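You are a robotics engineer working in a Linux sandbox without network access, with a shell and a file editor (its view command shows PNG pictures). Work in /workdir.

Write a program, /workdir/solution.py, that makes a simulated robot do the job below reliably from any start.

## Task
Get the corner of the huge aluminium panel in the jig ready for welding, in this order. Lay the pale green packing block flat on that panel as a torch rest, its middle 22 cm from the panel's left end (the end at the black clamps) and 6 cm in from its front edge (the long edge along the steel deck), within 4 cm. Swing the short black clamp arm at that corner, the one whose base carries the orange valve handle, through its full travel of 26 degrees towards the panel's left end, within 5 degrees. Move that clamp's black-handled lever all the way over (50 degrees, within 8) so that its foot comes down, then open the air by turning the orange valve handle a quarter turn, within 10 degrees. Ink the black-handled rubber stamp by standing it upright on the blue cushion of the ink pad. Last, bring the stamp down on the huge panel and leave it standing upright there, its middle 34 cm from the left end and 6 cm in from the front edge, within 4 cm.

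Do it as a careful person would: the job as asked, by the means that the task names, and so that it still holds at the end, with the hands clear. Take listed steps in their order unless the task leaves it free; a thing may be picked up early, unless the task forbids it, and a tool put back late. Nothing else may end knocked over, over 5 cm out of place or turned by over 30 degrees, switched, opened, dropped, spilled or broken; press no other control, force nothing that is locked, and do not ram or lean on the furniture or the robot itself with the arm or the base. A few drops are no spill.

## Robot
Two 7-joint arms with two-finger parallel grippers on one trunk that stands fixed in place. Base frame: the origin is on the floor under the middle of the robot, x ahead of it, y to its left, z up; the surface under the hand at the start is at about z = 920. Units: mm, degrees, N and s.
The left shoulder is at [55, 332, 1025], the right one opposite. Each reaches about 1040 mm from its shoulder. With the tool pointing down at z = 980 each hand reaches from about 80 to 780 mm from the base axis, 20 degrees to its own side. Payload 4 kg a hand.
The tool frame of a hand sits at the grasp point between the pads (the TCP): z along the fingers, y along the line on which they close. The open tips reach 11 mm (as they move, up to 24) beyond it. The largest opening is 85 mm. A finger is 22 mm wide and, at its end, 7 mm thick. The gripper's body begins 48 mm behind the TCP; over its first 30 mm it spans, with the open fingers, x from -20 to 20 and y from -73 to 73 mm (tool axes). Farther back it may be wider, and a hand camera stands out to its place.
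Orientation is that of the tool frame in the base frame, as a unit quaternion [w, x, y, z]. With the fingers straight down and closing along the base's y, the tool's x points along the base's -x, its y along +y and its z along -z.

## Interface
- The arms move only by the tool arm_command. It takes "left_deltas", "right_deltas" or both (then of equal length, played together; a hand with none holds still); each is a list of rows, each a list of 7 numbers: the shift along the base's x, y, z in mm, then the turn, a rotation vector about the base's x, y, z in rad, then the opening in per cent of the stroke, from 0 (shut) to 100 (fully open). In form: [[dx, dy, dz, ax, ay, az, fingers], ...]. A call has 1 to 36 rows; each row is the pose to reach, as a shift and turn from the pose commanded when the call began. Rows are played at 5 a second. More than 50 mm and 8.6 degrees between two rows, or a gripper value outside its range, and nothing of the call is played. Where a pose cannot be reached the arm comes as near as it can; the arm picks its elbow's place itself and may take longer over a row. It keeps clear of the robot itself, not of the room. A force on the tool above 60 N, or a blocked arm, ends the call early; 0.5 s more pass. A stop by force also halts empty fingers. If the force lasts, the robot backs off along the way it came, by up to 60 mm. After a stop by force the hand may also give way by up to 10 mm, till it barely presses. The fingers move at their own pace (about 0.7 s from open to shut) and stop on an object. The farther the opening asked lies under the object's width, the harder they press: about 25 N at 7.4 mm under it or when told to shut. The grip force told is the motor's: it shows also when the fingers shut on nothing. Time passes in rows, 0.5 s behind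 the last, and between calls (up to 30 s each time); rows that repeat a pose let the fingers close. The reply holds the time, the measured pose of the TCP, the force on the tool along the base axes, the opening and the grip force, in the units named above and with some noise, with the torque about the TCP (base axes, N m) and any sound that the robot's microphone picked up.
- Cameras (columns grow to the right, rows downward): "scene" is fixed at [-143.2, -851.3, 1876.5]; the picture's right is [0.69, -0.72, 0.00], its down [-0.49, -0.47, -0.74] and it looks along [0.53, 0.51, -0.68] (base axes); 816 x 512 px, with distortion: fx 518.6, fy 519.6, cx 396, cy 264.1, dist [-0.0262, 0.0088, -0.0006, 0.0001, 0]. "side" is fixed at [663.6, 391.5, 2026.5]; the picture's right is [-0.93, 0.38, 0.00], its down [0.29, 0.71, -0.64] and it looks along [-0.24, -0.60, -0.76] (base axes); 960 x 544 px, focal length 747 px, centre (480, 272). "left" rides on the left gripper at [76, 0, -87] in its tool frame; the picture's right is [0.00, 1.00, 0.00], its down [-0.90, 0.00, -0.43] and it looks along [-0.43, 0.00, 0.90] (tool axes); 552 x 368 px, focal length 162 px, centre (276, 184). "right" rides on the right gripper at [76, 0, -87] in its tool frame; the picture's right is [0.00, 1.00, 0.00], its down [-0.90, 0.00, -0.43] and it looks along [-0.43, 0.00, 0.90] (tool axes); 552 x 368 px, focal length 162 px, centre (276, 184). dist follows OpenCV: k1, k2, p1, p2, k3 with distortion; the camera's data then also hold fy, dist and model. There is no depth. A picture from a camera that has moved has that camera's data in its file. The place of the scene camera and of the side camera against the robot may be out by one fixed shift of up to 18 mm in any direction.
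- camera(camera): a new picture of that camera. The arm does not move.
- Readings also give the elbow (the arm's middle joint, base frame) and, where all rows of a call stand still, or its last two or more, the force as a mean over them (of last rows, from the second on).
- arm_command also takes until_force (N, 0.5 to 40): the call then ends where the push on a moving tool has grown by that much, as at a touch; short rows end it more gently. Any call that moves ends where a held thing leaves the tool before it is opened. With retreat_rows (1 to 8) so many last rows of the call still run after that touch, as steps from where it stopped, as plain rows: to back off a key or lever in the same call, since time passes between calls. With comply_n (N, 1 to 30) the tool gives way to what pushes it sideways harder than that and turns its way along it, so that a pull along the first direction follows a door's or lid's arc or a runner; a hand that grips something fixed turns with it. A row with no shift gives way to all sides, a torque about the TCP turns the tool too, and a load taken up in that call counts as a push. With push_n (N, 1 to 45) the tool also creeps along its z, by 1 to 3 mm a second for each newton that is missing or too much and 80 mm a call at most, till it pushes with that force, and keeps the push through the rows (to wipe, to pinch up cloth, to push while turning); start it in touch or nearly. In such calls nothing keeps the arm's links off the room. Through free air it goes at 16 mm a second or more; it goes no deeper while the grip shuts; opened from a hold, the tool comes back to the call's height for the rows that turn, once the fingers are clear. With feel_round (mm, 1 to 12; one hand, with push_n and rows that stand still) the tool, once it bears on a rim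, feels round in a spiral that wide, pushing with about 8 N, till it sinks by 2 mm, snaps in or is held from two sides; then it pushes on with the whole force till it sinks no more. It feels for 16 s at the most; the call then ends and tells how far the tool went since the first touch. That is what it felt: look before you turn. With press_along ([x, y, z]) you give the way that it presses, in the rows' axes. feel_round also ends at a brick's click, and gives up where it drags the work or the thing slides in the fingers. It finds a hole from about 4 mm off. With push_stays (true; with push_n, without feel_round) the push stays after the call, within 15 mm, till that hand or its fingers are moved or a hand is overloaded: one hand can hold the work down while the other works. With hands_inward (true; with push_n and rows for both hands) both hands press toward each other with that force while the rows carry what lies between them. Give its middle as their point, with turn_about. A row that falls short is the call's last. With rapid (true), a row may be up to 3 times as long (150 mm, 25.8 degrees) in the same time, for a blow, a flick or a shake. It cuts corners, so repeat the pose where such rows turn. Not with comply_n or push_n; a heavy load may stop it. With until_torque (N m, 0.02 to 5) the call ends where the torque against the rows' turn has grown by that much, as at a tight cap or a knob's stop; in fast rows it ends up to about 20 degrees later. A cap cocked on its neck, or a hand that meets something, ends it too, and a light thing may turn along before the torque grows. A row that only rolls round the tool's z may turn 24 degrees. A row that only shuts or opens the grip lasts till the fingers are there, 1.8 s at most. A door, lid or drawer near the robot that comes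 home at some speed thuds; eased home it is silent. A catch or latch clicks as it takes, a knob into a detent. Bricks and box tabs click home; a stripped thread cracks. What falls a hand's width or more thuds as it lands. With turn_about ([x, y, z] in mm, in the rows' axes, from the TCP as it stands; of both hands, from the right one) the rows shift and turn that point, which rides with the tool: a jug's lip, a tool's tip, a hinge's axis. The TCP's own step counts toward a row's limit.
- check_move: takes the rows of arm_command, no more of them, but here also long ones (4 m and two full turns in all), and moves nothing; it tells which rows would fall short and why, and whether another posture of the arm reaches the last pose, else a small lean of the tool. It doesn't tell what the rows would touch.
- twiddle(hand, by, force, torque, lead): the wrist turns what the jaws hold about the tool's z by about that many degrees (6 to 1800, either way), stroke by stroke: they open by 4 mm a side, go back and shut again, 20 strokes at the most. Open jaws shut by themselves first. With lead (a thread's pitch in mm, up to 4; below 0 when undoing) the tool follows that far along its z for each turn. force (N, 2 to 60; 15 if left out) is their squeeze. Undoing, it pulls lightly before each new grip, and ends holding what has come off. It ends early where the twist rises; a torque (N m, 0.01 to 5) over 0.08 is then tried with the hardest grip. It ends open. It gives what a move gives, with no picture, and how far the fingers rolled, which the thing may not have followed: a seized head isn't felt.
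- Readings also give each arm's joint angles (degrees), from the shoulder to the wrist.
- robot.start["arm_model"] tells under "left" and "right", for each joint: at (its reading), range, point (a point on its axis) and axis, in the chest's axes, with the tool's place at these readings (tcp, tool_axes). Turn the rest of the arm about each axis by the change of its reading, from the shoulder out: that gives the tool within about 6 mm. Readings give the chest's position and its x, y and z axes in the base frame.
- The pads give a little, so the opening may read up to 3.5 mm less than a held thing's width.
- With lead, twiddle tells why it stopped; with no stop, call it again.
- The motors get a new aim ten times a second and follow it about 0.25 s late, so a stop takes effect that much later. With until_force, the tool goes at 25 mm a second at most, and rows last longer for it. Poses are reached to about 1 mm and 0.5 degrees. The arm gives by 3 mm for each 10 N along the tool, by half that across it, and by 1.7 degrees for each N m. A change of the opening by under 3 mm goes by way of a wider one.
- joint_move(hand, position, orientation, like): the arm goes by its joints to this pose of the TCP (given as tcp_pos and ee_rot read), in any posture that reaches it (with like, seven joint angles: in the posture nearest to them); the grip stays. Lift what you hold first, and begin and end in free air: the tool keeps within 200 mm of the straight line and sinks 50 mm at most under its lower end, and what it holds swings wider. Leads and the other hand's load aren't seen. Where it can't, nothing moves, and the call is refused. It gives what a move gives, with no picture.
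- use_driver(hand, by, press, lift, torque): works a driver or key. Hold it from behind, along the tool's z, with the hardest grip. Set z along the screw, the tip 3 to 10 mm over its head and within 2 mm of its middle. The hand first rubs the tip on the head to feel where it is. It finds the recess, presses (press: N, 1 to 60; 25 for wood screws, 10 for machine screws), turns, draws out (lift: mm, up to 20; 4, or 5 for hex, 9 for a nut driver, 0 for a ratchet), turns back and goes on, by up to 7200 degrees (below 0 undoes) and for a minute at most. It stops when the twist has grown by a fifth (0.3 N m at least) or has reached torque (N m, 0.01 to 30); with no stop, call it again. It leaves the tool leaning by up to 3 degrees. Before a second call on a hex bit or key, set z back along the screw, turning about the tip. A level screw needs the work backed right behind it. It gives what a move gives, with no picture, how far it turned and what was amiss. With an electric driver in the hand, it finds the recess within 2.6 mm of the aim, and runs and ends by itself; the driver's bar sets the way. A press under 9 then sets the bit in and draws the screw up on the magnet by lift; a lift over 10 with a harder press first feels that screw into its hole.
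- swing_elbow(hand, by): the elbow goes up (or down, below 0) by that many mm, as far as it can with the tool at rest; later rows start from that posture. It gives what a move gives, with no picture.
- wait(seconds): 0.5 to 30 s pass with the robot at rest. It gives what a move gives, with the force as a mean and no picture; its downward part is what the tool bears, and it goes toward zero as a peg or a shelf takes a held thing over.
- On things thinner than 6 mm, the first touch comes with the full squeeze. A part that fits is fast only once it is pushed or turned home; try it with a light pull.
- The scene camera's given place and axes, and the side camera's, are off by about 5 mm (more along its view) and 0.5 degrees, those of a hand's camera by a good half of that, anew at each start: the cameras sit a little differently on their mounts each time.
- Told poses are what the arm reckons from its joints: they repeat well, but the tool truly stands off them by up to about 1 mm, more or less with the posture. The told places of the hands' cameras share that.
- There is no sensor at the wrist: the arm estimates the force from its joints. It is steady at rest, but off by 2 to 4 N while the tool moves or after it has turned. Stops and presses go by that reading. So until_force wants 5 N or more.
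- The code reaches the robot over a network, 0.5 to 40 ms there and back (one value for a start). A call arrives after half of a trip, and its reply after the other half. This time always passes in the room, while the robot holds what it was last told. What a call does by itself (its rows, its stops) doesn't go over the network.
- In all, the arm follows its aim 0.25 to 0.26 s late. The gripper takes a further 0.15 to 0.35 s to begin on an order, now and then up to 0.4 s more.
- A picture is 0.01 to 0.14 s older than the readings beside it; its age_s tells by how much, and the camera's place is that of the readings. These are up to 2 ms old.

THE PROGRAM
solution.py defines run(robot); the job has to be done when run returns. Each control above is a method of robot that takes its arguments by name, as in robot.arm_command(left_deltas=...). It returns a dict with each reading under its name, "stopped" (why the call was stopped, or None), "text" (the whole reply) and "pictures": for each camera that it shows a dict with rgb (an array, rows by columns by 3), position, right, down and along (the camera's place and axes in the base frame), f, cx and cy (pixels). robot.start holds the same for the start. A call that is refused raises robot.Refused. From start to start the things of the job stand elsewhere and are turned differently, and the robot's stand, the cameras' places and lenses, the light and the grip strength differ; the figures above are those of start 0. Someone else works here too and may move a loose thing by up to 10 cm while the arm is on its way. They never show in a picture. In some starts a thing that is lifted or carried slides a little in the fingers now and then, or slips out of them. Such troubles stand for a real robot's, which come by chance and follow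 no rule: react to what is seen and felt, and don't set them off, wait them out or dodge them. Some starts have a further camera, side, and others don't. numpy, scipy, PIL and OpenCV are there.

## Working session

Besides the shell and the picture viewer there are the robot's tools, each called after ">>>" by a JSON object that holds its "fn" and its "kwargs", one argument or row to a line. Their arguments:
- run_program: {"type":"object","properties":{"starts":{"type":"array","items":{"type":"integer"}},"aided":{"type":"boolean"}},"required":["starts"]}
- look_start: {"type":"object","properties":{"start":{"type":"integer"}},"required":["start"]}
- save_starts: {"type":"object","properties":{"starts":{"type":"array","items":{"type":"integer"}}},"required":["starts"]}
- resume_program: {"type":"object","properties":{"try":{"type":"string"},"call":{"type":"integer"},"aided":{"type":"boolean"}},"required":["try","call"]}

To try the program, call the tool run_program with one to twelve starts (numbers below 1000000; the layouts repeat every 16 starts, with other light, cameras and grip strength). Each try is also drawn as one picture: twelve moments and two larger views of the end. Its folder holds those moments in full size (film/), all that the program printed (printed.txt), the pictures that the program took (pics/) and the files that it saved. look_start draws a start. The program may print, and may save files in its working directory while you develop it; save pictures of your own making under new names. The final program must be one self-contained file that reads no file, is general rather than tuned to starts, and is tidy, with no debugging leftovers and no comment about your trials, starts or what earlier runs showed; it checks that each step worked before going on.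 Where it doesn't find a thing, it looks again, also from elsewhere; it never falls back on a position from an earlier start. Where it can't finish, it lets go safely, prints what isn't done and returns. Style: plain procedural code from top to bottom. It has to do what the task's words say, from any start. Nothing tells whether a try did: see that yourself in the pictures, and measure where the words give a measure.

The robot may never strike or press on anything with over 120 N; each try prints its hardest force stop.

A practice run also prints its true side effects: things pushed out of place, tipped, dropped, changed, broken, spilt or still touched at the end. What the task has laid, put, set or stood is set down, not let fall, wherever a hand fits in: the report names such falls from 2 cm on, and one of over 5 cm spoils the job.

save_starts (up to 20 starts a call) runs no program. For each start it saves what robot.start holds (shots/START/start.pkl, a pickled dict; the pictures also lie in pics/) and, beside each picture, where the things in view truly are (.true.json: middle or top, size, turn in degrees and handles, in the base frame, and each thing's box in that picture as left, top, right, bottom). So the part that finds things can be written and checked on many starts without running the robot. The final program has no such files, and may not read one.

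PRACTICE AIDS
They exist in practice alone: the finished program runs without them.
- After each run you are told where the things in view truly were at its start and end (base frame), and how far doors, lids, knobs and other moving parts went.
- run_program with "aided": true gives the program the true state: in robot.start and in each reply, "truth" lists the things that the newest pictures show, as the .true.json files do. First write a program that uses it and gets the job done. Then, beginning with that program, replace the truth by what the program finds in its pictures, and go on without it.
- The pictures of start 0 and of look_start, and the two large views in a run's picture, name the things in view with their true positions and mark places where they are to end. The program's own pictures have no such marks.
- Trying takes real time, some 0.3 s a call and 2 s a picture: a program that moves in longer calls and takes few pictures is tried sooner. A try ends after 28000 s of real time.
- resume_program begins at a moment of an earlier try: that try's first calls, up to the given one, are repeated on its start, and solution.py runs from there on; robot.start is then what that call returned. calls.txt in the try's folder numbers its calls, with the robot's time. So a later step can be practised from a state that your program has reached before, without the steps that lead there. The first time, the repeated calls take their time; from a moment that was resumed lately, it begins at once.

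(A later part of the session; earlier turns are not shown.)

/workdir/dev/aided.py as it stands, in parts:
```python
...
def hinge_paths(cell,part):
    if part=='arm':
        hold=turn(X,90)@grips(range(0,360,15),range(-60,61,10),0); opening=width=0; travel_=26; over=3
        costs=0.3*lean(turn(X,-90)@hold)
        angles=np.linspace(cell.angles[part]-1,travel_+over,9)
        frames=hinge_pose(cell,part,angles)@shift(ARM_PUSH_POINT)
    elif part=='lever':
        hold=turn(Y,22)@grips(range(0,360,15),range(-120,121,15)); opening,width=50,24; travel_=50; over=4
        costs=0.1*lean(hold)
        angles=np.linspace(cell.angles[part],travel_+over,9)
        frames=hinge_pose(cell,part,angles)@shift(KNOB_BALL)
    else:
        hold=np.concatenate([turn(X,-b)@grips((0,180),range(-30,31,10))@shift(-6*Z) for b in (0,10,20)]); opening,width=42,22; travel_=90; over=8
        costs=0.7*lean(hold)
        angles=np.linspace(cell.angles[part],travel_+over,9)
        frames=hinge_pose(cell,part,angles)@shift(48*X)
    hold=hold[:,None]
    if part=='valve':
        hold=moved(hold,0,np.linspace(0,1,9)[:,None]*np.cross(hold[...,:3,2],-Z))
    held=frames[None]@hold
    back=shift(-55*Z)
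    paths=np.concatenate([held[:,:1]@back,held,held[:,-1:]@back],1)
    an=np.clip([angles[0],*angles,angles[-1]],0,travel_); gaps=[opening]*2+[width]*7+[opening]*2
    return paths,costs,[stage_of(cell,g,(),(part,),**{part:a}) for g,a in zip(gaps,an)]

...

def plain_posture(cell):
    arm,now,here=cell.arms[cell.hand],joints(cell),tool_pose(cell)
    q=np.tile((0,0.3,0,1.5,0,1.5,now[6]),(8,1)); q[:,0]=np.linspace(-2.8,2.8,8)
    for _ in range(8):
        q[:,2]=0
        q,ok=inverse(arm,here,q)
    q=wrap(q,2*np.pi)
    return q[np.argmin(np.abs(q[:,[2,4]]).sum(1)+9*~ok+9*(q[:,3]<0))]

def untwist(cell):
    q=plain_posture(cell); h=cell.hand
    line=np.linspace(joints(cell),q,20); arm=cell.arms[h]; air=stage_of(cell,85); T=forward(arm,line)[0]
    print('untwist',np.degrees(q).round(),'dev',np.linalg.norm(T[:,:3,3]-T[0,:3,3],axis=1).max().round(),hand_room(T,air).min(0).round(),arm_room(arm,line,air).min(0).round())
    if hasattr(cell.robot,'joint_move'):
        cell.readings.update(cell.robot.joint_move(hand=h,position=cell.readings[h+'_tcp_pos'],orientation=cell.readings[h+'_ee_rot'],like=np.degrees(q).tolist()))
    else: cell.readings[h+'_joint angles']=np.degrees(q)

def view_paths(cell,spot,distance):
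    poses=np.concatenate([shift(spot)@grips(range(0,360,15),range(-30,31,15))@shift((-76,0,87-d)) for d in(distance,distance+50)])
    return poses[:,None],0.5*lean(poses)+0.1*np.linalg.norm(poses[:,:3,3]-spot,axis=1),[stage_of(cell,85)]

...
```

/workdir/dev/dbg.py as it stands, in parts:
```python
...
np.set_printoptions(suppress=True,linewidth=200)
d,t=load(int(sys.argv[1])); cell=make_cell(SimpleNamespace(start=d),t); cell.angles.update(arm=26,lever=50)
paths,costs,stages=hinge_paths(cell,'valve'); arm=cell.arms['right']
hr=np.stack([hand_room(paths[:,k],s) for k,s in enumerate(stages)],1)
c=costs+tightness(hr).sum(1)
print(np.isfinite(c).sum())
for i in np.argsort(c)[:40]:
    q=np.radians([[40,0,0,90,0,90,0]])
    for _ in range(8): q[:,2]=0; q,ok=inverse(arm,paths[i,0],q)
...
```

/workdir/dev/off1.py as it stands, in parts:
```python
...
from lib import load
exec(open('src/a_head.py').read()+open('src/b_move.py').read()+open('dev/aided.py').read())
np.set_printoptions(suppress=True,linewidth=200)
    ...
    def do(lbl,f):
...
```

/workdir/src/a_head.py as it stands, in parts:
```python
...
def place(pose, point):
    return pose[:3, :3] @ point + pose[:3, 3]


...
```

>>> {"fn": "run_program", "kwargs": {
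  "starts": [4,10,6,11],
  "aided": true
}}

```text
start 4: the program ran to its end; ended at 229 s after 149 calls; force stops 0; side effects: none; picture: runs/006_start4/film.png
truly, at the start (base frame, mm): packing block middle [240.0, -574.0, 928.0], turned 8.0 degrees; large aluminium panel middle [1600.0, -1650.0, 895.0], turned -90.0 degrees; front short clamp arm middle [414.0, -190.0, 1123.0], turned to -26.0 degrees (shut 0.0, open -26.0); front short clamp lever middle [528.0, -293.0, 1215.0], turned to 0.0 degrees (shut 0.0, open 50.0); orange air valve lever middle [265.0, -103.0, 1111.0], turned to 0.0 degrees (shut 0.0, open 90.0); rubber stamp middle [372.0, -532.0, 957.0], turned -176.0 degrees; ink pad top [339.0, -735.0, 934.0], turned -111.0 degrees; front long clamp arm middle [348.0, 299.0, 1099.0], turned to 0.0 degrees (shut 0.0, open -55.0); ink pad middle [373.0, -748.0, 928.0], turned -111.0 degrees; wire brush middle [-41.0, -872.0, 940.0], turned -90.0 degrees; aluminium test panel middle [190.0, -1010.0, 931.0], turned -87.0 degrees
truly, at the end (base frame, mm): packing block middle [624.0, -370.0, 951.0], turned 79.0 degrees; large aluminium panel middle [1600.0, -1650.0, 895.0], turned -90.0 degrees; front short clamp arm middle [424.0, -153.0, 1123.0], turned to -0.0 degrees (shut 0.0, open -26.0); front short clamp lever middle [599.0, -197.0, 1170.0], turned to 50.0 degrees (shut 0.0, open 50.0); orange air valve lever middle [237.0, -131.0, 1111.0], turned to 90.0 degrees (shut 0.0, open 90.0); rubber stamp middle [624.0, -489.0, 980.0], turned -90.0 degrees; ink pad top [339.0, -735.0, 934.0], turned -111.0 degrees; front long clamp arm middle [348.0, 299.0, 1099.0], turned to 0.0 degrees (shut 0.0, open -55.0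); front short clamp foot middle [621.0, -162.0, 964.0], slid to 42.6 (shut 0.0, open 44.0)
truly, parts that move: front short clamp arm turns from 0 (shut) to -26 (open) degrees: -26 at the start, -26 to 0 on the way, -0 at the end; front short clamp lever turns from 0 (shut) to 50 (open) degrees: 0 at the start, 0 to 50 on the way, 50 at the end; orange air valve lever turns from 0 (shut) to 90 (open) degrees: 0 at the start, 0 to 90 on the way, 90 at the end; front long clamp arm turns from 0 (shut) to -55 (open) degrees: 0 at the start, 0 to 0 on the way, 0 at the end; front short clamp foot slides from 0 (shut) to 44 (open) mm: 0 at the start, 0 to 42.6 on the way, 42.6 at the end; front long clamp foot slides from 0 (shut) to 44 (open) mm: 0 at the start, 0 to 0 on the way, 0 at the end
 p [340.1, -735.4, 1000.3] F [1.1, -0.8, 0.4] T [0.08, 0.2, 0.02] gap 27.4 29.8 q [-63, 27, -12, 79, 6, 73, -15] 
{'name': 'rubber stamp', 'centre': [340.0, -735.0, 972.0], 'size': [62.0, 28.0, 75.0], 'yaw': -111.0, 'tilt': 0, 'foot_top_z': [934.0, 1009.0], 'handles': [[340.0, -735.0, 994.0]]}
   # 136 arm_c 4  t 212.9 p [339.8, -734.5, 1023.2] F [-0.1, -0.6, -2.1] T [0.17, -0.01, -0.54] gap 27.4 29.9 q [-63, 26, -12, 76, 5, 77, -15] 
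{'name': 'rubber stamp', 'centre': [340.0, -734.0, 994.0], 'size': [62.0, 28.0, 75.0], 'yaw': -111.0, 'tilt': 0, 'foot_top_z': [957.0, 1032.0], 'handles': [[340.0, -734.0, 1017.0]]}
   # 138 arm_c 21  t 217.8 p [623.8, -490.0, 1022.9] F [-1.3, -1.2, -1.1] T [0.05, -0.22, -0.27] gap 27.4 29.6 q [-24, 41, -19, 51, 12, 88, -36] 
{'name': 'rubber stamp', 'centre': [624.0, -490.0, 994.0], 'size': [62.0, 28.0, 75.0], 'yaw': -90.0, 'tilt': 0, 'foot_top_z': [956.0, 1032.0], 'handles': [[624.0, -490.0, 1016.0]]}
   # 140 arm_c 10 {'until_force': 6} t 220.3 p [624.2, -489.9, 1009.3] F [2.8, -0.6, 1.6] T [0.11, 0.54, 0.16] gap 27.4 30.0 q [-24, 41, -19, 53, 12, 85, -36]  stopped in row 10 (right hand): the force on the tool changed by as much as was asked; the commanded pose now lies on the row's line, as far along as the tool got
{'name': 'rubber stamp', 'centre': [624.0, -489.0, 980.0], 'size': [62.0, 28.0, 75.0], 'yaw': -90.0, 'tilt': 0, 'foot_top_z': [943.0, 1018.0], 'handles': [[624.0, -489.0, 1003.0]]}
   # 142 arm_c 5  t 222.2 p [624.2, -489.9, 1009.4] F [3.4, -0.8, 0.6] T [0.2, 0.61, 0.14] gap 44.1 0.1 q [-24, 41, -19, 53, 12, 85, -36] 
   # 143 arm_c 6  t 223.9 p [624.0, -490.1, 1078.6] F [0.4, 0.3, -1.2] T [0.12, 0.32, -0.02] gap 44.1 0.0 q [-22, 41, -18, 40, 12, 98, -34] 
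{'name': 'rubber stamp', 'centre': [624.0, -489.0, 980.0], 'size': [62.0, 28.0, 75.0], 'yaw': -90.0, 'tilt': 0, 'foot_top_z': [943.0, 1018.0], 'handles': [[624.0, -489.0, 1003.0]]}
   # 145 arm_c 3  t 226.1 p [597.6, -460.1, 1089.7] F [2.1, 1.1, -0.3] T [0.01, 0.36, -0.14] gap 44.1 0.0 q [-21, 34, -19, 52, 11, 93, -38] cpu 1.1
dev [ 0.  0.  0.  0. -0.  0. -0.] (3, 19, 19, 22, 0)
   # 146 arm_c 4  t 227.4 p [578.3, -422.1, 1112.9] F [1.6, -0.6, -0.1] T [0.16, 0.24, 0.1] gap 44.1 0.0 q [-19, 30, -19, 54, 10, 94, -41] 
dev [ 0. -0.  1.  0. -0.  0.  0.] (3, 19, 19, 22, 0)
   # 147 arm_c 4  t 228.7 p [570.4, -376.4, 1122.5] F [0.8, 0.2, -0.1] T [0.14, -0.05, 0.05] gap 44.1 0.0 q [-14, 29, -19, 54, 9, 97, -46] 
dev [ 1. -0.  1. -0. -0.  0. -0.] (3, 19, 19, 22, 0)

start 10: the program crashed; ended at 112 s after 73 calls; force stops 0; side effects: none; picture: runs/006_start10/film.png
truly, at the start (base frame, mm): packing block middle [206.0, -499.0, 928.0], turned -146.0 degrees; large aluminium panel middle [1600.0, -1650.0, 895.0], turned -90.0 degrees; front short clamp arm middle [414.0, -190.0, 1123.0], turned to -26.0 degrees (shut 0.0, open -26.0); front short clamp lever middle [528.0, -293.0, 1215.0], turned to 0.0 degrees (shut 0.0, open 50.0); orange air valve lever middle [265.0, -103.0, 1111.0], turned to 0.0 degrees (shut 0.0, open 90.0); rubber stamp middle [385.0, -583.0, 957.0], turned -86.0 degrees; ink pad top [175.0, -696.0, 934.0], turned -91.0 degrees; front long clamp arm middle [348.0, 299.0, 1099.0], turned to 0.0 degrees (shut 0.0, open -55.0); front short clamp foot middle [587.0, -285.0, 1007.0], slid to 0.0 (shut 0.0, open 44.0); front long clamp lever middle [384.0, 638.0, 1233.0], turned to 0.0 degrees (shut 0.0, open 70.0); front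 long clamp foot middle [348.0, 733.0, 1005.0], slid to 0.0 (shut 0.0, open 44.0)
truly, at the end (base frame, mm): packing block middle [624.0, -368.0, 951.0], turned 100.0 degrees; large aluminium panel middle [1600.0, -1650.0, 895.0], turned -90.0 degrees; front short clamp arm middle [424.0, -153.0, 1123.0], turned to -0.0 degrees (shut 0.0, open -26.0); front short clamp lever middle [599.0, -197.0, 1170.0], turned to 50.0 degrees (shut 0.0, open 50.0); orange air valve lever middle [265.0, -103.0, 1111.0], turned to 0.0 degrees (shut 0.0, open 90.0); rubber stamp middle [385.0, -583.0, 957.0], turned -86.0 degrees; ink pad top [175.0, -696.0, 934.0], turned -91.0 degrees; front long clamp arm middle [348.0, 299.0, 1099.0], turned to 0.0 degrees (shut 0.0, open -55.0); front short clamp foot middle [621.0, -162.0, 964.0], slid to 42.5 (shut 0.0, open 44.0); front long clamp lever middle [384.0, 638.0, 1233.0], turned to 0.0 degrees (shut 0.0, open 70.0); front long clamp foot middle [348.0, 733.0, 1005.0], slid to 0.0 (shut 0.0, open 44.0)
truly, parts that move: front short clamp arm turns from 0 (shut) to -26 (open) degrees: -26 at the start, -26 to 0 on the way, -0 at the end; front short clamp lever turns from 0 (shut) to 50 (open) degrees: 0 at the start, 0 to 50 on the way, 50 at the end; orange air valve lever turns from 0 (shut) to 90 (open) degrees: 0 at the start, 0 to 0 on the way, 0 at the end; front long clamp arm turns from 0 (shut) to -55 (open) degrees: 0 at the start, 0 to 0 on the way, 0 at the end; front short clamp foot slides from 0 (shut) to 44 (open) mm: 0 at the start, 0 to 42.5 on the way, 42.5 at the end; front long clamp lever turns from 0 (shut) to 70 (open) degrees: 0 at the start, 0 to 0 on the way, 0 at the end; front long clamp foot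 slides from 0 (shut) to 44 (open) mm: 0 at the start, 0 to 0 on the way, 0 at the end
77, -85] 
   # 60 arm_c 7 {'until_force': 15} t 89.6 p [604.1, -204.5, 1258.7] F [-0.4, -2.6, 2.0] T [-0.13, 0.13, -0.15] gap 23.0 32.4 q [-46, 48, -51, 84, -71, 76, -90] 
   # 61 arm_c 8 {'until_force': 15} t 91.8 p [616.6, -205.0, 1248.7] F [-0.8, -4.0, 2.9] T [-0.14, 0.01, 0.27] gap 23.0 32.2 q [-45, 48, -49, 83, -71, 75, -98] 
   # 62 arm_c 7 {'until_force': 15} t 93.7 p [625.9, -205.3, 1238.8] F [-4.7, -4.7, 4.1] T [-0.03, 0.48, -0.38] gap 23.0 31.7 q [-45, 48, -49, 82, -71, 74, -104] 
   # 63 arm_c 8 {'until_force': 15} t 95.8 p [635.1, -205.6, 1226.8] F [-1.8, -6.2, 3.1] T [-0.09, 0.27, 0.26] gap 23.0 31.7 q [-44, 49, -47, 83, -71, 73, -109] 
   # 64 arm_c 7 {'until_force': 15} t 97.8 p [641.8, -206.2, 1214.9] F [-2.3, -8.1, 3.0] T [-0.08, 0.37, 0.21] gap 23.0 31.7 q [-43, 48, -46, 83, -72, 72, -115] 
   # 65 arm_c 8 {'until_force': 15} t 99.9 p [647.1, -206.1, 1201.8] F [0.1, -7.4, 3.3] T [0.07, 0.25, 0.16] gap 23.0 31.7 q [-42, 48, -44, 83, -71, 71, -121] 
   # 66 arm_c 8 {'until_force': 15} t 102.0 p [650.9, -206.4, 1188.6] F [-0.5, -4.5, 2.5] T [-0.29, 0.1, -0.14] gap 23.0 32.0 q [-42, 48, -42, 83, -71, 71, -127] 
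   # 67 arm_c 17 {'until_force': 15} t 105.9 p [651.9, -206.1, 1181.0] F [-1.8, -10.6, 11.5] T [0.03, -0.19, 0.15] gap 23.0 31.7 q [-41, 48, -41, 84, -71, 70, -133] 
angles [0.0, 50.0, 0.0]
   # 69 arm_c 5  t 108.5 p [651.8, -206.2, 1181.0] F [0.9, -1.3, 0.2] T [0.03, -0.09, 0.15] gap 49.5 0.1 q [-41, 48, -41, 84, -71, 70, -132] 
   # 70 arm_c 6  t 110.3 p [636.2, -253.8, 1170.7] F [1.8, 0.3, -0.7] T [0.26, -0.06, 0.23] gap 49.5 0.1 q [-46, 48, -39, 83, -68, 76, -134] 
angles [-0.0, 50.0, 0.0]
   # 73 arm_c 5  t 112.2 p [636.2, -253.9, 1170.6] F [1.6, 0.4, -0.5] T [0.25, -0.04, 0.13] gap 41.7 0.0 q [-46, 48, -39, 83, -68, 76, -134] 
Traceback (most recent call last):
  File "solution.py", line 611, in run
    _run(SPY)
    ~~~~^^^^^
  File "solution.py", line 575, in run
    for part in('arm','lever','valve'): hinge(cell,part)
                                        ~~~~~^^^^^^^^^^^
  File "solution.py", line 523, in hinge
    p=reach(cell,paths,costs,stages); print('plan',part,p[0,:3,:3].round(2).tolist())
                                                        ~^^^^^^^^^
TypeError: 'NoneType' object is not subscriptable

start 6: the program ran to its end; ended at 220 s after 149 calls; force stops 0; side effects: none; picture: runs/006_start6/film.png
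truly, at the start (base frame, mm): packing block middle [241.0, -545.0, 928.0], turned 113.0 degrees; large aluminium panel middle [1600.0, -1700.0, 895.0], turned -90.0 degrees; front short clamp arm middle [414.0, -240.0, 1123.0], turned to -26.0 degrees (shut 0.0, open -26.0); front short clamp lever middle [528.0, -343.0, 1215.0], turned to 0.0 degrees (shut 0.0, open 50.0); orange air valve lever middle [265.0, -153.0, 1111.0], turned to 0.0 degrees (shut 0.0, open 90.0); rubber stamp middle [352.0, -571.0, 957.0], turned 60.0 degrees; ink pad top [354.0, -771.0, 934.0], turned 80.0 degrees; front long clamp arm middle [348.0, 249.0, 1099.0], turned to 0.0 degrees (shut 0.0, open -55.0); ink pad middle [318.0, -765.0, 928.0], turned 80.0 degrees; front long clamp lever middle [384.0, 588.0, 1233.0], turned to 0.0 degrees (shut 0.0, open 70.0); front long clamp foot middle [348.0, 683.0, 1005.0], slid to 0.0 (shut 0.0, open 44.0); aluminium test panel middle [190.0, -1060.0, 931.0], turned -87.0 degrees
truly, at the end (base frame, mm): packing block middle [624.0, -420.0, 951.0], turned 80.0 degrees; large aluminium panel middle [1600.0, -1700.0, 895.0], turned -90.0 degrees; front short clamp arm middle [424.0, -203.0, 1123.0], turned to -0.0 degrees (shut 0.0, open -26.0); front short clamp lever middle [599.0, -247.0, 1170.0], turned to 50.0 degrees (shut 0.0, open 50.0); orange air valve lever middle [237.0, -181.0, 1111.0], turned to 90.0 degrees (shut 0.0, open 90.0); rubber stamp middle [624.0, -541.0, 980.0], turned 90.0 degrees; ink pad top [354.0, -771.0, 934.0], turned 80.0 degrees; front long clamp arm middle [348.0, 249.0, 1099.0], turned to 0.0 degrees (shut 0.0, open -55.0); front long clamp lever middle [384.0, 588.0, 1233.0], turned to 0.0 degrees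 (shut 0.0, open 70.0); front short clamp foot middle [621.0, -212.0, 964.0], slid to 42.6 (shut 0.0, open 44.0); front long clamp foot middle [348.0, 683.0, 1005.0], slid to 0.0 (shut 0.0, open 44.0); ink pad middle [318.0, -765.0, 928.0], turned 80.0 degrees
truly, parts that move: front short clamp arm turns from 0 (shut) to -26 (open) degrees: -26 at the start, -26 to 0 on the way, -0 at the end; front short clamp lever turns from 0 (shut) to 50 (open) degrees: 0 at the start, 0 to 50 on the way, 50 at the end; orange air valve lever turns from 0 (shut) to 90 (open) degrees: 0 at the start, 0 to 90 on the way, 90 at the end; front long clamp arm turns from 0 (shut) to -55 (open) degrees: 0 at the start, 0 to 0 on the way, 0 at the end; front long clamp lever turns from 0 (shut) to 70 (open) degrees: 0 at the start, 0 to 0 on the way, 0 at the end; front long clamp foot slides from 0 (shut) to 44 (open) mm: 0 at the start, 0 to 0 on the way, 0 at the end; front short clamp foot slides from 0 (shut) to 44 (open) mm: 0 at the start, 0 to 42.6 on the way, 42.6 at the end
}
   # 134 arm_c 5  t 201.8 p [354.1, -770.7, 1000.8] F [0.6, -0.5, -0.7] T [-0.01, 0.05, -0.05] gap 27.2 32.9 q [-54, 31, 3, 71, -1, 76, 123] 
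{'name': 'rubber stamp', 'centre': [354.0, -771.0, 972.0], 'size': [62.0, 28.0, 75.0], 'yaw': 81.0, 'tilt': 1, 'foot_top_z': [934.0, 1009.0], 'handles': [[354.0, -771.0, 994.0]]}
   # 136 arm_c 4  t 203.2 p [353.8, -770.4, 1023.1] F [0.2, -0.2, -1.3] T [-0.01, -0.12, -0.12] gap 27.2 32.6 q [-54, 31, 3, 68, -1, 80, 123] 
{'name': 'rubber stamp', 'centre': [354.0, -771.0, 994.0], 'size': [62.0, 28.0, 75.0], 'yaw': 81.0, 'tilt': 1, 'foot_top_z': [956.0, 1032.0], 'handles': [[353.0, -771.0, 1017.0]]}
   # 138 arm_c 19  t 207.5 p [624.6, -540.2, 1022.8] F [-0.2, 0.7, -2.4] T [-0.19, -0.17, -0.07] gap 27.2 32.7 q [-21, 43, -2, 45, 1, 90, 95] 
{'name': 'rubber stamp', 'centre': [624.0, -540.0, 994.0], 'size': [62.0, 28.0, 75.0], 'yaw': 90.0, 'tilt': 1, 'foot_top_z': [956.0, 1032.0], 'handles': [[624.0, -541.0, 1016.0]]}
   # 140 arm_c 10 {'until_force': 6} t 210.0 p [623.8, -540.6, 1009.6] F [0.9, -1.2, 0.2] T [0.27, 0.27, 0.0] gap 27.2 32.7 q [-21, 43, -2, 49, 1, 87, 95]  stopped in row 10 (right hand): the force on the tool changed by as much as was asked; the commanded pose now lies on the row's line, as far along as the tool got
{'name': 'rubber stamp', 'centre': [624.0, -541.0, 980.0], 'size': [62.0, 28.0, 75.0], 'yaw': 90.0, 'tilt': 0, 'foot_top_z': [943.0, 1018.0], 'handles': [[624.0, -541.0, 1003.0]]}
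   # 142 arm_c 5  t 211.9 p [623.8, -540.6, 1009.7] F [0.0, -0.4, -0.3] T [0.05, 0.08, 0.05] gap 44.8 0.0 q [-21, 43, -2, 49, 1, 87, 95] 
   # 143 arm_c 6  t 213.7 p [623.8, -539.5, 1078.2] F [1.4, -1.5, -0.4] T [0.22, 0.2, 0.15] gap 44.8 0.1 q [-21, 44, -2, 34, 1, 101, 94] 
{'name': 'rubber stamp', 'centre': [624.0, -541.0, 980.0], 'size': [62.0, 28.0, 75.0], 'yaw': 90.0, 'tilt': 0, 'foot_top_z': [943.0, 1018.0], 'handles': [[624.0, -541.0, 1003.0]]}
   # 145 arm_c 5  t 216.3 p [603.3, -521.9, 1083.8] F [1.3, -1.8, 1.6] T [0.41, 0.19, 0.06] gap 44.8 0.0 q [-15, 37, 3, 46, 3, 94, 73] cpu 1.1
dev [-0.  0. -0. -0. -0.  0. -0.] (3, 19, 19, 26, 2)
   # 146 arm_c 6  t 218.1 p [567.1, -513.2, 1093.3] F [1.5, -1.7, 0.2] T [0.49, 0.21, 0.01] gap 44.8 0.1 q [-14, 30, 7, 56, 0, 90, 49] 
dev [-0. -0. -0.  0.  0. -0. -0.] (3, 19, 19, 26, 2)
   # 147 arm_c 7  t 220.0 p [548.6, -479.9, 1122.2] F [0.1, -0.9, 2.4] T [0.34, 0.03, 0.09] gap 44.8 0.1 q [-11, 28, 12, 55, -6, 97, 21] 
dev [-1.  0. -1. -1.  0.  0. -0.] (3, 19, 19, 26, 2)

start 11: the program ran to its end; ended at 229 s after 149 calls; force stops 0; side effects: none; picture: runs/006_start11/film.png
truly, at the start (base frame, mm): packing block middle [361.0, -648.0, 928.0], turned -167.0 degrees; large aluminium panel middle [1700.0, -1700.0, 895.0], turned -90.0 degrees; front short clamp arm middle [514.0, -240.0, 1123.0], turned to -26.0 degrees (shut 0.0, open -26.0); front short clamp lever middle [628.0, -343.0, 1215.0], turned to 0.0 degrees (shut 0.0, open 50.0); orange air valve lever middle [365.0, -153.0, 1111.0], turned to 0.0 degrees (shut 0.0, open 90.0); rubber stamp middle [464.0, -599.0, 957.0], turned 10.0 degrees; ink pad top [304.0, -804.0, 934.0], turned -59.0 degrees; front long clamp arm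 middle [448.0, 249.0, 1099.0], turned to 0.0 degrees (shut 0.0, open -55.0); ink pad middle [335.0, -785.0, 928.0], turned -59.0 degrees; front long clamp lever middle [484.0, 588.0, 1233.0], turned to 0.0 degrees (shut 0.0, open 70.0); front long clamp foot middle [448.0, 683.0, 1005.0], slid to 0.0 (shut 0.0, open 44.0); wire brush middle [59.0, -989.0, 940.0], turned -90.0 degrees
truly, at the end (base frame, mm): packing block middle [724.0, -419.0, 951.0], turned -120.0 degrees; large aluminium panel middle [1700.0, -1700.0, 895.0], turned -90.0 degrees; front short clamp arm middle [524.0, -203.0, 1123.0], turned to -0.0 degrees (shut 0.0, open -26.0); front short clamp lever middle [699.0, -247.0, 1170.0], turned to 50.0 degrees (shut 0.0, open 50.0); orange air valve lever middle [337.0, -181.0, 1111.0], turned to 90.0 degrees (shut 0.0, open 90.0); rubber stamp middle [724.0, -540.0, 980.0], turned -44.0 degrees; ink pad top [304.0, -804.0, 934.0], turned -59.0 degrees; front long clamp arm middle [448.0, 249.0, 1099.0], turned to 0.0 degrees (shut 0.0, open -55.0); front short clamp foot middle [721.0, -212.0, 964.0], slid to 42.6 (shut 0.0, open 44.0); front long clamp lever middle [484.0, 588.0, 1233.0], turned to 0.0 degrees (shut 0.0, open 70.0); front long clamp foot middle [448.0, 683.0, 1005.0], slid to 0.0 (shut 0.0, open 44.0)
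truly, parts that move: front short clamp arm turns from 0 (shut) to -26 (open) degrees: -26 at the start, -26 to 0 on the way, -0 at the end; front short clamp lever turns from 0 (shut) to 50 (open) degrees: 0 at the start, 0 to 50 on the way, 50 at the end; orange air valve lever turns from 0 (shut) to 90 (open) degrees: 0 at the start, 0 to 90 on the way, 90 at the end; front long clamp arm turns from 0 (shut) to -55 (open) degrees: 0 at the start, 0 to 0 on the way, 0 at the end; front long clamp lever turns from 0 (shut) to 70 (open) degrees: 0 at the start, 0 to 0 on the way, 0 at the end; front long clamp foot slides from 0 (shut) to 44 (open) mm: 0 at the start, 0 to 0 on the way, 0 at the end; front short clamp foot slides from 0 (shut) to 44 (open) mm: 0 at the start, 0 to 42.6 on the way, 42.6 at the end
rm_c 5  t 210.1 p [304.1, -803.3, 1000.9] F [-0.6, -2.2, -0.9] T [0.31, -0.14, 0.18] gap 27.2 30.4 q [-53, 22, 14, 89, -9, 54, 11] 
{'name': 'rubber stamp', 'centre': [304.0, -805.0, 972.0], 'size': [62.0, 28.0, 75.0], 'yaw': -59.0, 'tilt': 0, 'foot_top_z': [934.0, 1009.0], 'handles': [[304.0, -805.0, 994.0]]}
   # 136 arm_c 4  t 211.5 p [302.6, -804.0, 1022.7] F [0.2, -2.6, -2.3] T [0.23, -0.06, -0.15] gap 27.2 30.8 q [-53, 21, 14, 86, -8, 57, 11] 
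{'name': 'rubber stamp', 'centre': [303.0, -806.0, 994.0], 'size': [62.0, 28.0, 75.0], 'yaw': -59.0, 'tilt': 0, 'foot_top_z': [956.0, 1031.0], 'handles': [[303.0, -806.0, 1016.0]]}
   # 138 arm_c 27  t 217.6 p [722.8, -538.5, 1022.3] F [-0.9, -1.8, -1.7] T [0.25, -0.14, 0.03] gap 27.2 30.1 q [-10, 47, 10, 40, 0, 79, -27] 
{'name': 'rubber stamp', 'centre': [724.0, -540.0, 993.0], 'size': [62.0, 28.0, 75.0], 'yaw': -44.0, 'tilt': 0, 'foot_top_z': [955.0, 1031.0], 'handles': [[724.0, -540.0, 1016.0]]}
   # 140 arm_c 10 {'until_force': 6} t 220.1 p [723.7, -539.0, 1009.8] F [-0.5, 1.0, 1.3] T [-0.14, -0.08, 0.04] gap 27.2 30.6 q [-10, 47, 10, 42, 0, 76, -27]  stopped in row 10 (right hand): the force on the tool changed by as much as was asked; the commanded pose now lies on the row's line, as far along as the tool got
{'name': 'rubber stamp', 'centre': [724.0, -540.0, 980.0], 'size': [62.0, 28.0, 75.0], 'yaw': -44.0, 'tilt': 0, 'foot_top_z': [943.0, 1018.0], 'handles': [[725.0, -540.0, 1003.0]]}
   # 142 arm_c 5  t 222.1 p [723.7, -539.0, 1009.8] F [-0.5, 1.2, 0.9] T [-0.2, -0.01, 0.01] gap 43.7 0.0 q [-10, 47, 10, 42, 0, 76, -27] 
   # 143 arm_c 6  t 223.8 p [714.1, -530.9, 1076.5] F [0.9, 2.8, 2.2] T [-0.36, 0.03, -0.05] gap 43.7 0.1 q [-10, 46, 10, 32, 0, 88, -27] 
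{'name': 'rubber stamp', 'centre': [724.0, -540.0, 980.0], 'size': [62.0, 28.0, 75.0], 'yaw': -44.0, 'tilt': 0, 'foot_top_z': [943.0, 1018.0], 'handles': [[724.0, -540.0, 1003.0]]}
   # 145 arm_c 4  t 226.4 p [688.9, -485.6, 1084.1] F [0.0, 2.3, 0.4] T [-0.29, -0.07, -0.01] gap 43.7 0.0 q [-5, 39, 11, 44, 1, 83, -31] cpu 1.2
dev [ 0.  0.  0. -0.  0.  0. -0.] (2, 19, 27, 30, 0)
   # 146 arm_c 4  t 227.8 p [664.3, -440.4, 1089.6] F [-0.7, 0.2, 1.1] T [0.01, -0.21, -0.02] gap 43.7 0.0 q [0, 34, 11, 53, 2, 80, -35] 
dev [-0. -0. -0.  0. -0. -0.  0.] (2, 19, 27, 30, 0)
   # 147 arm_c 4  t 229.1 p [639.4, -394.9, 1096.6] F [2.6, -1.1, 1.2] T [0.12, 0.2, 0.01] gap 43.7 0.1 q [5, 29, 11, 59, 4, 80, -41] 
dev [ 0.  0.  0. -0.  0.  0. -0.] (2, 19, 27, 30, 0)
```

```bash
cd /workdir && for s in 4 6 10 11; do echo == $s; grep -B1 "^dev" runs/006_start$s/printed.txt | grep -v "^--" | paste - - | sed -E 's/.* p (\[[^]]*\]).* q (\[[^]]*\]).*dev (\[[^]]*\])/\1 \2 \3/' | awk '{print}' | python3 -c "
import sys,re
for l in sys.stdin:
    d=[abs(float(x)) for x in re.findall(r'\[([^\]]*)\]',l)[2].split()]
    if max(d)>=3: print(l.strip())
"; grep -B1 "swing\|joint\|moved\|SLIP\|MOVED\|reach" runs/006_start$s/printed.txt | cut -c1-420 | grep -v "^--"; done
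```

```text
== 4
[305.1, -586.0, 1149.7] [-76, 7, -35, 80, 4, 93, -118] [ 2. -0.  3. -0. -1.  0.  1.] (1, 25, 25, 30, 0)
[322.6, -424.0, 1193.1] [-34, -3, -11, 82, -2, 101, -41] [ 3. -0.  4. -0. -0.  0.  0.] (3, 25, 25, 80, 41)
[382.8, -609.6, 1158.3] [-38, 15, 4, 67, -1, 97, -153] [ 3.  0.  4.  0. -1.  0.  1.] (3, 25, 25, 80, 41)
untwist [ -35.   10.    0.   75.   -0.   96. -114.] dev 5.0 [231. 224.] [97. 31.]
   # 6 joint dq1  t 8.7 p [374.8, -552.0, 1159.0] F [-0.5, 0.2, -1.5] T [-0.13, -0.13, 0.0] gap 85.1 0.2 q [-36, 10, -1, 74, 0, 95, -114] 
plan valve [[-0.03, 0.98, 0.17], [0.98, -0.0, 0.17], [0.17, 0.17, -0.97]]
   # 77 swing  {'by': 150} t 121.3 p [253.7, -94.5, 1177.5] F [0.8, 1.5, 1.2] T [-0.02, -0.03, -0.1] gap 42.6 0.1 q [17, -12, -24, 93, -5, 83, 48]  right hand out of reach, approached as far as the arm can: row 1
   # 78 swing  {'by': 150} t 122.1 p [253.7, -94.5, 1177.4] F [0.5, 1.2, 1.3] T [-0.01, -0.1, -0.13] gap 42.6 0.0 q [17, -12, -24, 93, -5, 83, 48]  right hand out of reach, approached as far as the arm can: row 1
untwist [ -41.   16.   -0.   67.   -0.   97. -154.] dev 0.0 [215. 156.] [95. 15.]
   # 102 joint dq4  t 177.8 p [382.8, -609.7, 1158.2] F [-1.0, 1.4, -0.6] T [-0.05, -0.32, -0.08] gap 41.4 0.1 q [-38, 15, 4, 67, -1, 97, -152] 
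== 6
[253.3, -133.4, 1177.1] [-22, -18, -49, 90, -9, 92, 62] [ 3.  1.  1.  0.  1. -1. -2.] (9, 18, 23, 78, 49)
[337.5, -597.5, 1095.1] [-40, 8, 0, 88, 4, 80, 109] [-4.  0. -5. -0.  1.  0. -1.] (3, 2, 2, 6, 0)
[352.4, -570.7, 1055.8] [-39, 10, 0, 93, 0, 76, 99] [-4.  0. -5. -0.  0. -0. -1.] (3, 2, 2, 6, 0)
untwist [ -44.   19.    0.   62.    0.   99. -136.] dev 2.0 [252. 227.] [69. 27.]
   # 6 joint dq3  t 7.5 p [384.3, -640.6, 1158.3] F [1.2, -1.7, -0.3] T [0.18, 0.14, -0.09] gap 85.2 0.0 q [-42, 19, 2, 62, 0, 98, -135] 
plan valve [[0.0, 0.98, 0.17], [1.0, -0.0, -0.0], [-0.0, 0.17, -0.98]]
   # 77 swing  {'by': 150} t 121.0 p [253.5, -133.5, 1177.7] F [-3.6, -1.2, 4.9] T [0.49, -0.37, -0.24] gap 42.4 0.0 q [6, -11, -34, 91, 0, 91, 48]  right hand out of reach, approached as far as the arm can: row 1
   # 78 swing  {'by': 150} t 121.8 p [253.5, -133.5, 1177.7] F [-4.3, -1.3, 5.0] T [0.52, -0.42, -0.22] gap 42.4 0.1 q [6, -11, -34, 91, 0, 91, 48]  right hand out of reach, approached as far as the arm can: row 1
untwist [-44.   5.  -0.  80.  11.  85. 134.] dev 3.0 [224. 176.] [81. 25.]
   # 102 joint dq6  t 170.1 p [308.8, -651.3, 1171.2] F [-1.1, -1.4, 3.8] T [0.64, -0.14, 0.0] gap 41.6 0.0 q [-39, 4, 5, 80, 10, 84, 134] 
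== 10
untwist [-36.  -0.   0.  86.   0.  94. -53.] dev 13.0 [219. 229.] [67. 22.]
   # 6 joint dq36  t 12.7 p [308.9, -513.4, 1159.2] F [-1.7, -1.7, -0.3] T [0.2, -0.15, 0.04] gap 85.0 0.0 q [-72, 0, -36, 85, 0, 94, -53] 
  File "solution.py", line 523, in hinge
    p=reach(cell,paths,costs,stages); print('plan',part,p[0,:3,:3].round(2).tolist())
== 11
untwist [-32.  20.   0.  61.  -0.  99. -87.] dev 9.0 [217. 219.] [99. 24.]
   # 6 joint dq1  t 10.2 p [446.6, -574.3, 1159.1] F [-2.7, -0.9, -2.6] T [-0.03, -0.52, -0.18] gap 85.1 0.2 q [-31, 20, 1, 60, 0, 99, -87] 
plan valve [[0.0, 0.94, 0.34], [1.0, -0.0, -0.0], [-0.0, 0.34, -0.94]]
   # 77 swing  {'by': 150} t 123.5 p [341.9, -133.5, 1174.7] F [4.4, 0.2, -4.6] T [-0.22, 0.89, 0.35] gap 42.0 0.1 q [25, -6, -19, 92, 12, 80, 44]  right hand out of reach, approached as far as the arm can: row 1
   # 78 swing  {'by': 150} t 124.3 p [342.0, -133.5, 1174.5] F [4.5, 0.7, -4.5] T [-0.27, 0.91, 0.33] gap 42.0 0.0 q [25, -6, -19, 92, 12, 80, 44]  right hand out of reach, approached as far as the arm can: row 1
untwist [-49.  14.  -0.  69.   0.  97.  49.] dev 8.0 [233. 189.] [103.  28.]
   # 102 joint dq0  t 176.4 p [333.3, -640.1, 1159.7] F [-3.5, 0.8, -2.0] T [-0.59, -0.91, -0.21] gap 42.3 0.0 q [-48, 13, 0, 69, 0, 96, 48] 
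```

```bash
cd /workdir && python3 - <<'EOF'
s=open('dev/aided.py').read()
s=s.replace("def plain_posture(cell):","def plain_posture(cell,twist):").replace("        q[:,2]=0\n","        q[:,2]=np.radians(twist)\n").replace("np.abs(q[:,[2,4]]).sum(1)","np.abs(q[:,[2,4]]-(np.radians(twist),0)).sum(1)")
s=s.replace("def untwist(cell):\n    q=plain_posture(cell)","def untwist(cell,twist=0):\n    q=plain_posture(cell,twist)")
s=s.replace("    if part=='valve':\n        for _ in range(2): cell.readings.update(cell.robot.swing_elbow(hand=cell.hand,by=150))\n","")
open('dev/aided.py','w').write(s)
s=open('dev/off1.py').read()
a=s.index("    do('v2'")
s=s[:a]+'''    cell.angles.update(arm=26,lever=50)
    do('v2',lambda:view_paths(cell,place(cell.jig,(-30,-440,920)),320)); r0=dict(cell.readings)
    for tw in(20,40,60,80):
        cell.readings=dict(r0); cell.angles['valve']=0; untwist(cell,tw)
        do('valve',lambda:hinge_paths(cell,'valve')); cell.angles['valve']=90
        do('v2',lambda:view_paths(cell,place(cell.jig,(-30,-440,920)),320))
'''
open('dev/off2.py','w').write(s)
EOF
export OMP_NUM_THREADS=1 OPENBLAS_NUM_THREADS=1; (python3 dev/off2.py 0 2 > /tmp/a.txt 2>&1 & python3 dev/off2.py 5 10 > /tmp/b.txt 2>&1; wait); cat /tmp/a.txt /tmp/b.txt | cut -c1-150
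```

```text
== 0 [ 439. -200.] [ 81.  -7.  74.  93.   7.  89. 173.]
    v2 (5, 25, 25, 42, 73) lean 0 len 730 room [254. 213.  79.  16.] [ -5.  31.  86.  68. -32. 107.  95.] t 0.0 1.7
untwist [-37.  16.  20.  67.  -6.  98.  70.] dev 24.0 [239. 198.] [79. 16.]
 valve (0, 18, 18, 32, 53) lean 20 len 687 room [21. 23. 49. 10.] [ 14.  -7. -29.  92.  10.  80.  47.] t 0.1 2.5
    v2 (3, 25, 33, 59, 41) lean 15 len 920 room [242. 185. 106.  52.] [-23.   3.  47.  91. -16.  82.  71.] t 0.0 1.5
untwist [-24.  18.  40.  68. -12.  98.  76.] dev 13.0 [246. 206.] [79. 16.]
 valve (5, 18, 22, 36, 37) lean 22 len 668 room [18. 22. 41. 12.] [ 44.   1. -12.  86.  22.  90.  33.] t 0.1 2.0
    v2 (6, 25, 25, 43, 55) lean 0 len 902 room [244. 191. 103.  30.] [ -9.  15.  53.  73. -12.  97.  44.] t 0.0 1.6
untwist [-13.  22.  60.  68. -19. 100.  83.] dev 5.0 [251. 212.] [79. 16.]
 valve (4, 18, 22, 35, 36) lean 22 len 634 room [18. 22. 41. 12.] [ 46.   1. -10.  87.  22.  90.  33.] t 0.1 1.9
    v2 (3, 25, 25, 69, 45) lean 0 len 848 room [252. 202. 103.  28.] [-13.  17.  53.  71. -14.  98.  63.] t 0.0 1.8
untwist [ -6.  28.  80.  68. -29. 105.  92.] dev 0.0 [254. 213.] [79. 16.]
 valve (10, 18, 18, 31, 89) lean 20 len 651 room [21. 23. 55. 11.] [48. -7. -0. 92. 15. 81. 41.] t 0.1 2.5
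    v2 (2, 25, 45, 56, 31) lean 30 len 572 room [145. 204.  91.  40.] [ 33.  -4.  46.  87.  29.  81. 117.] t 0.0 1.8
== 2 [ 339. -200.] [ -59.    5.   15.   86.   -1.   89. -107.]
    v2 (1, 25, 25, 30, 0) lean 0 len 223 room [210. 156.  78.  29.] [ -41.   17.    2.   66.   -1.   98. -122.] t 0.0 1.1
untwist [ -29.   17.   20.   66.   -6.   98. -118.] dev 1.0 [209. 155.] [72. 29.]
 valve (8, 18, 73, 104, 101) lean 14 len 1153 room [ 8. 10. 51. 20.] [ 26. -16. -10.  97.  -5.  85.  55.] t 0.1 3.3
    v2 (8, 25, 25, 60, 16) lean 0 len 883 room [248. 213.  70.  31.] [-11.  13.  67.  78. -12.  97.  91.] t 0.0 2.1
untwist [ -16.   19.   40.   67.  -12.   99. -112.] dev 5.0 [206. 152.] [63. 27.]
 valve (1, 18, 118, 147, 19) lean 28 len 1138 room [12. 10. 49. 24.] [ 42. -29.   1. 109.  -2.  71.  53.] t 0.1 2.6
    v2 (0, 25, 25, 80, 71) lean 0 len 1585 room [213. 155.  68.  24.] [ -29.   22.   28.   60.  -10.  100. -141.] t 0.0 2.1
untwist [  -6.   22.   60.   67.  -20.  101. -105.] dev 13.0 [199. 145.] [52. 24.]
 valve (14, 18, 73, 112, 134) lean 14 len 1135 room [ 8. 10. 48. 23.] [ 69. -18.  16.  98.   7.  85.  38.] t 0.1 3.9
    v2 (13, 25, 30, 71, 90) lean 0 len 1541 room [261. 204.  49.   6.] [ -14.   27.   62.   52.  -25.  113. -117.] t 0.0 3.1
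untwist [  1.  29.  80.  67. -30. 105. -96.] dev 29.0 [186. 134.] [32. 18.]
 valve (12, 18, 34, 71, 88) lean 22 len 1134 room [18. 16. 30. 13.] [ 90. -24.  15. 104.  23.  84.  17.] t 0.1 3.1
v2 NONE 240 5.8
== 5 [ 389. -200.] [ -97.    5.  -27.   87.    2.   89. -110.]
    v2 (3, 25, 25, 32, 0) lean 0 len 350 room [211. 158. 102.  29.] [-66.  19. -46.  68.  14.  98. -97.] t 0.0 1.0
untwist [-22.  14.  20.  70.  -5.  97. -79.] dev 14.0 [196. 144.] [98. 29.]
 valve (5, 18, 18, 44, 24) lean 20 len 975 room [21. 23. 32. 15.] [ 24. -12. -24.  95.  10.  82.  41.] t 0.1 1.4
    v2 (5, 25, 25, 42, 49) lean 0 len 826 room [244. 196.  94.  29.] [-16.  15.  57.  74. -13.  97.  85.] t 0.0 1.5
untwist [ -9.  16.  40.  70. -10.  97. -74.] dev 23.0 [186. 134.] [91. 29.]
 valve (0, 18, 18, 38, 28) lean 20 len 981 room [21. 23. 32. 16.] [ 34. -11. -17.  95.  12.  83.  39.] t 0.1 1.0
    v2 (7, 25, 25, 53, 52) lean 0 len 772 room [244. 210.  78.  22.] [-18.  25.  67.  66. -24. 102. 122.] t 0.0 1.7
untwist [  3.  19.  60.  71. -17.  99. -67.] dev 36.0 [173. 119.] [78. 27.]
 valve (1, 18, 18, 54, 7) lean 20 len 962 room [21. 23. 31. 20.] [ 55. -11.  -2.  96.  16.  84.  33.] t 0.1 1.2
    v2 (1, 25, 25, 47, 64) lean 0 len 1107 room [212. 154. 103.  33.] [ -5.   8.  43.  79.  -5.  95. -28.] t 0.0 1.5
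untwist [ 11.  26.  80.  71. -26. 103. -58.] dev 58.0 [151.  96.] [59. 21.]
 valve (7, 18, 18, 52, 56) lean 20 len 960 room [21. 23. 31. 24.] [ 80. -12.  17.  96.  21.  86.  27.] t 0.1 1.7
    v2 (3, 25, 40, 79, 53) lean 30 len 808 room [188. 141.  74.  32.] [ 50. -56.  80.  77.  28.  96.  69.] t 0.0 1.6
== 10 [ 339. -150.] [-108.  -18.  -80.   90.  -18.   93. -153.]
    v2 (1, 25, 25, 33, 23) lean 0 len 398 room [223. 166.  70.  22.] [-144.   -4.  -99.   85.   -4.   94.  -46.] t 0.0 1.2
untwist [-16.  -1.  20.  87.   0.  94. -54.] dev 14.0 [220. 166.] [67. 22.]
 valve (1, 18, 34, 67, 71) lean 22 len 846 room [18. 16.  7. 23.] [ 24. -18. -26. 100.   0.  76.  42.] t 0.1 2.1
    v2 (7, 25, 25, 38, 80) lean 0 len 655 room [222. 164.  98.  23.] [ 85. -28. 106.  68.  27. 102. 134.] t 0.0 1.8
untwist [  5.  -2.  40.  87.   1.  94. -55.] dev 17.0 [219. 166.] [66. 22.]
 valve (4, 18, 34, 68, 75) lean 22 len 850 room [18. 16.  7. 28.] [ 58. -16.  -5. 100.  12.  78.  28.] t 0.1 2.6
    v2 (6, 25, 25, 46, 95) lean 0 len 1063 room [234. 181.  91.  34.] [  7.  -7.  43.  90.   5.  95. -23.] t 0.0 2.1
untwist [ 27.  -4.  60.  88.   3.  94. -57.] dev 22.0 [217. 166.] [64. 22.]
 valve (5, 18, 34, 55, 69) lean 22 len 942 room [18. 16.  8. 27.] [ 67. -16.   0. 100.  14.  78.  25.] t 0.1 1.9
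    v2 (19, 25, 33, 71, 94) lean 15 len 793 room [239. 184.  89.  29.] [ 44. -41.  73.  86.  26.  98.  63.] t 0.0 3.5
untwist [ 45.  -9.  72.  88.   8.  95. -63.] dev 36.0 [209. 166.] [59. 22.]
 valve (9, 18, 34, 60, 81) lean 22 len 846 room [18. 16.  8. 22.] [ 94. -18.  17. 101.  22.  82.  14.] t 0.1 2.4
    v2 (12, 25, 25, 57, 88) lean 0 len 1592 room [210. 155.  70.  26.] [  -4.   21.   59.   68.  -18.  100. -137.] t 0.0 2.5
```

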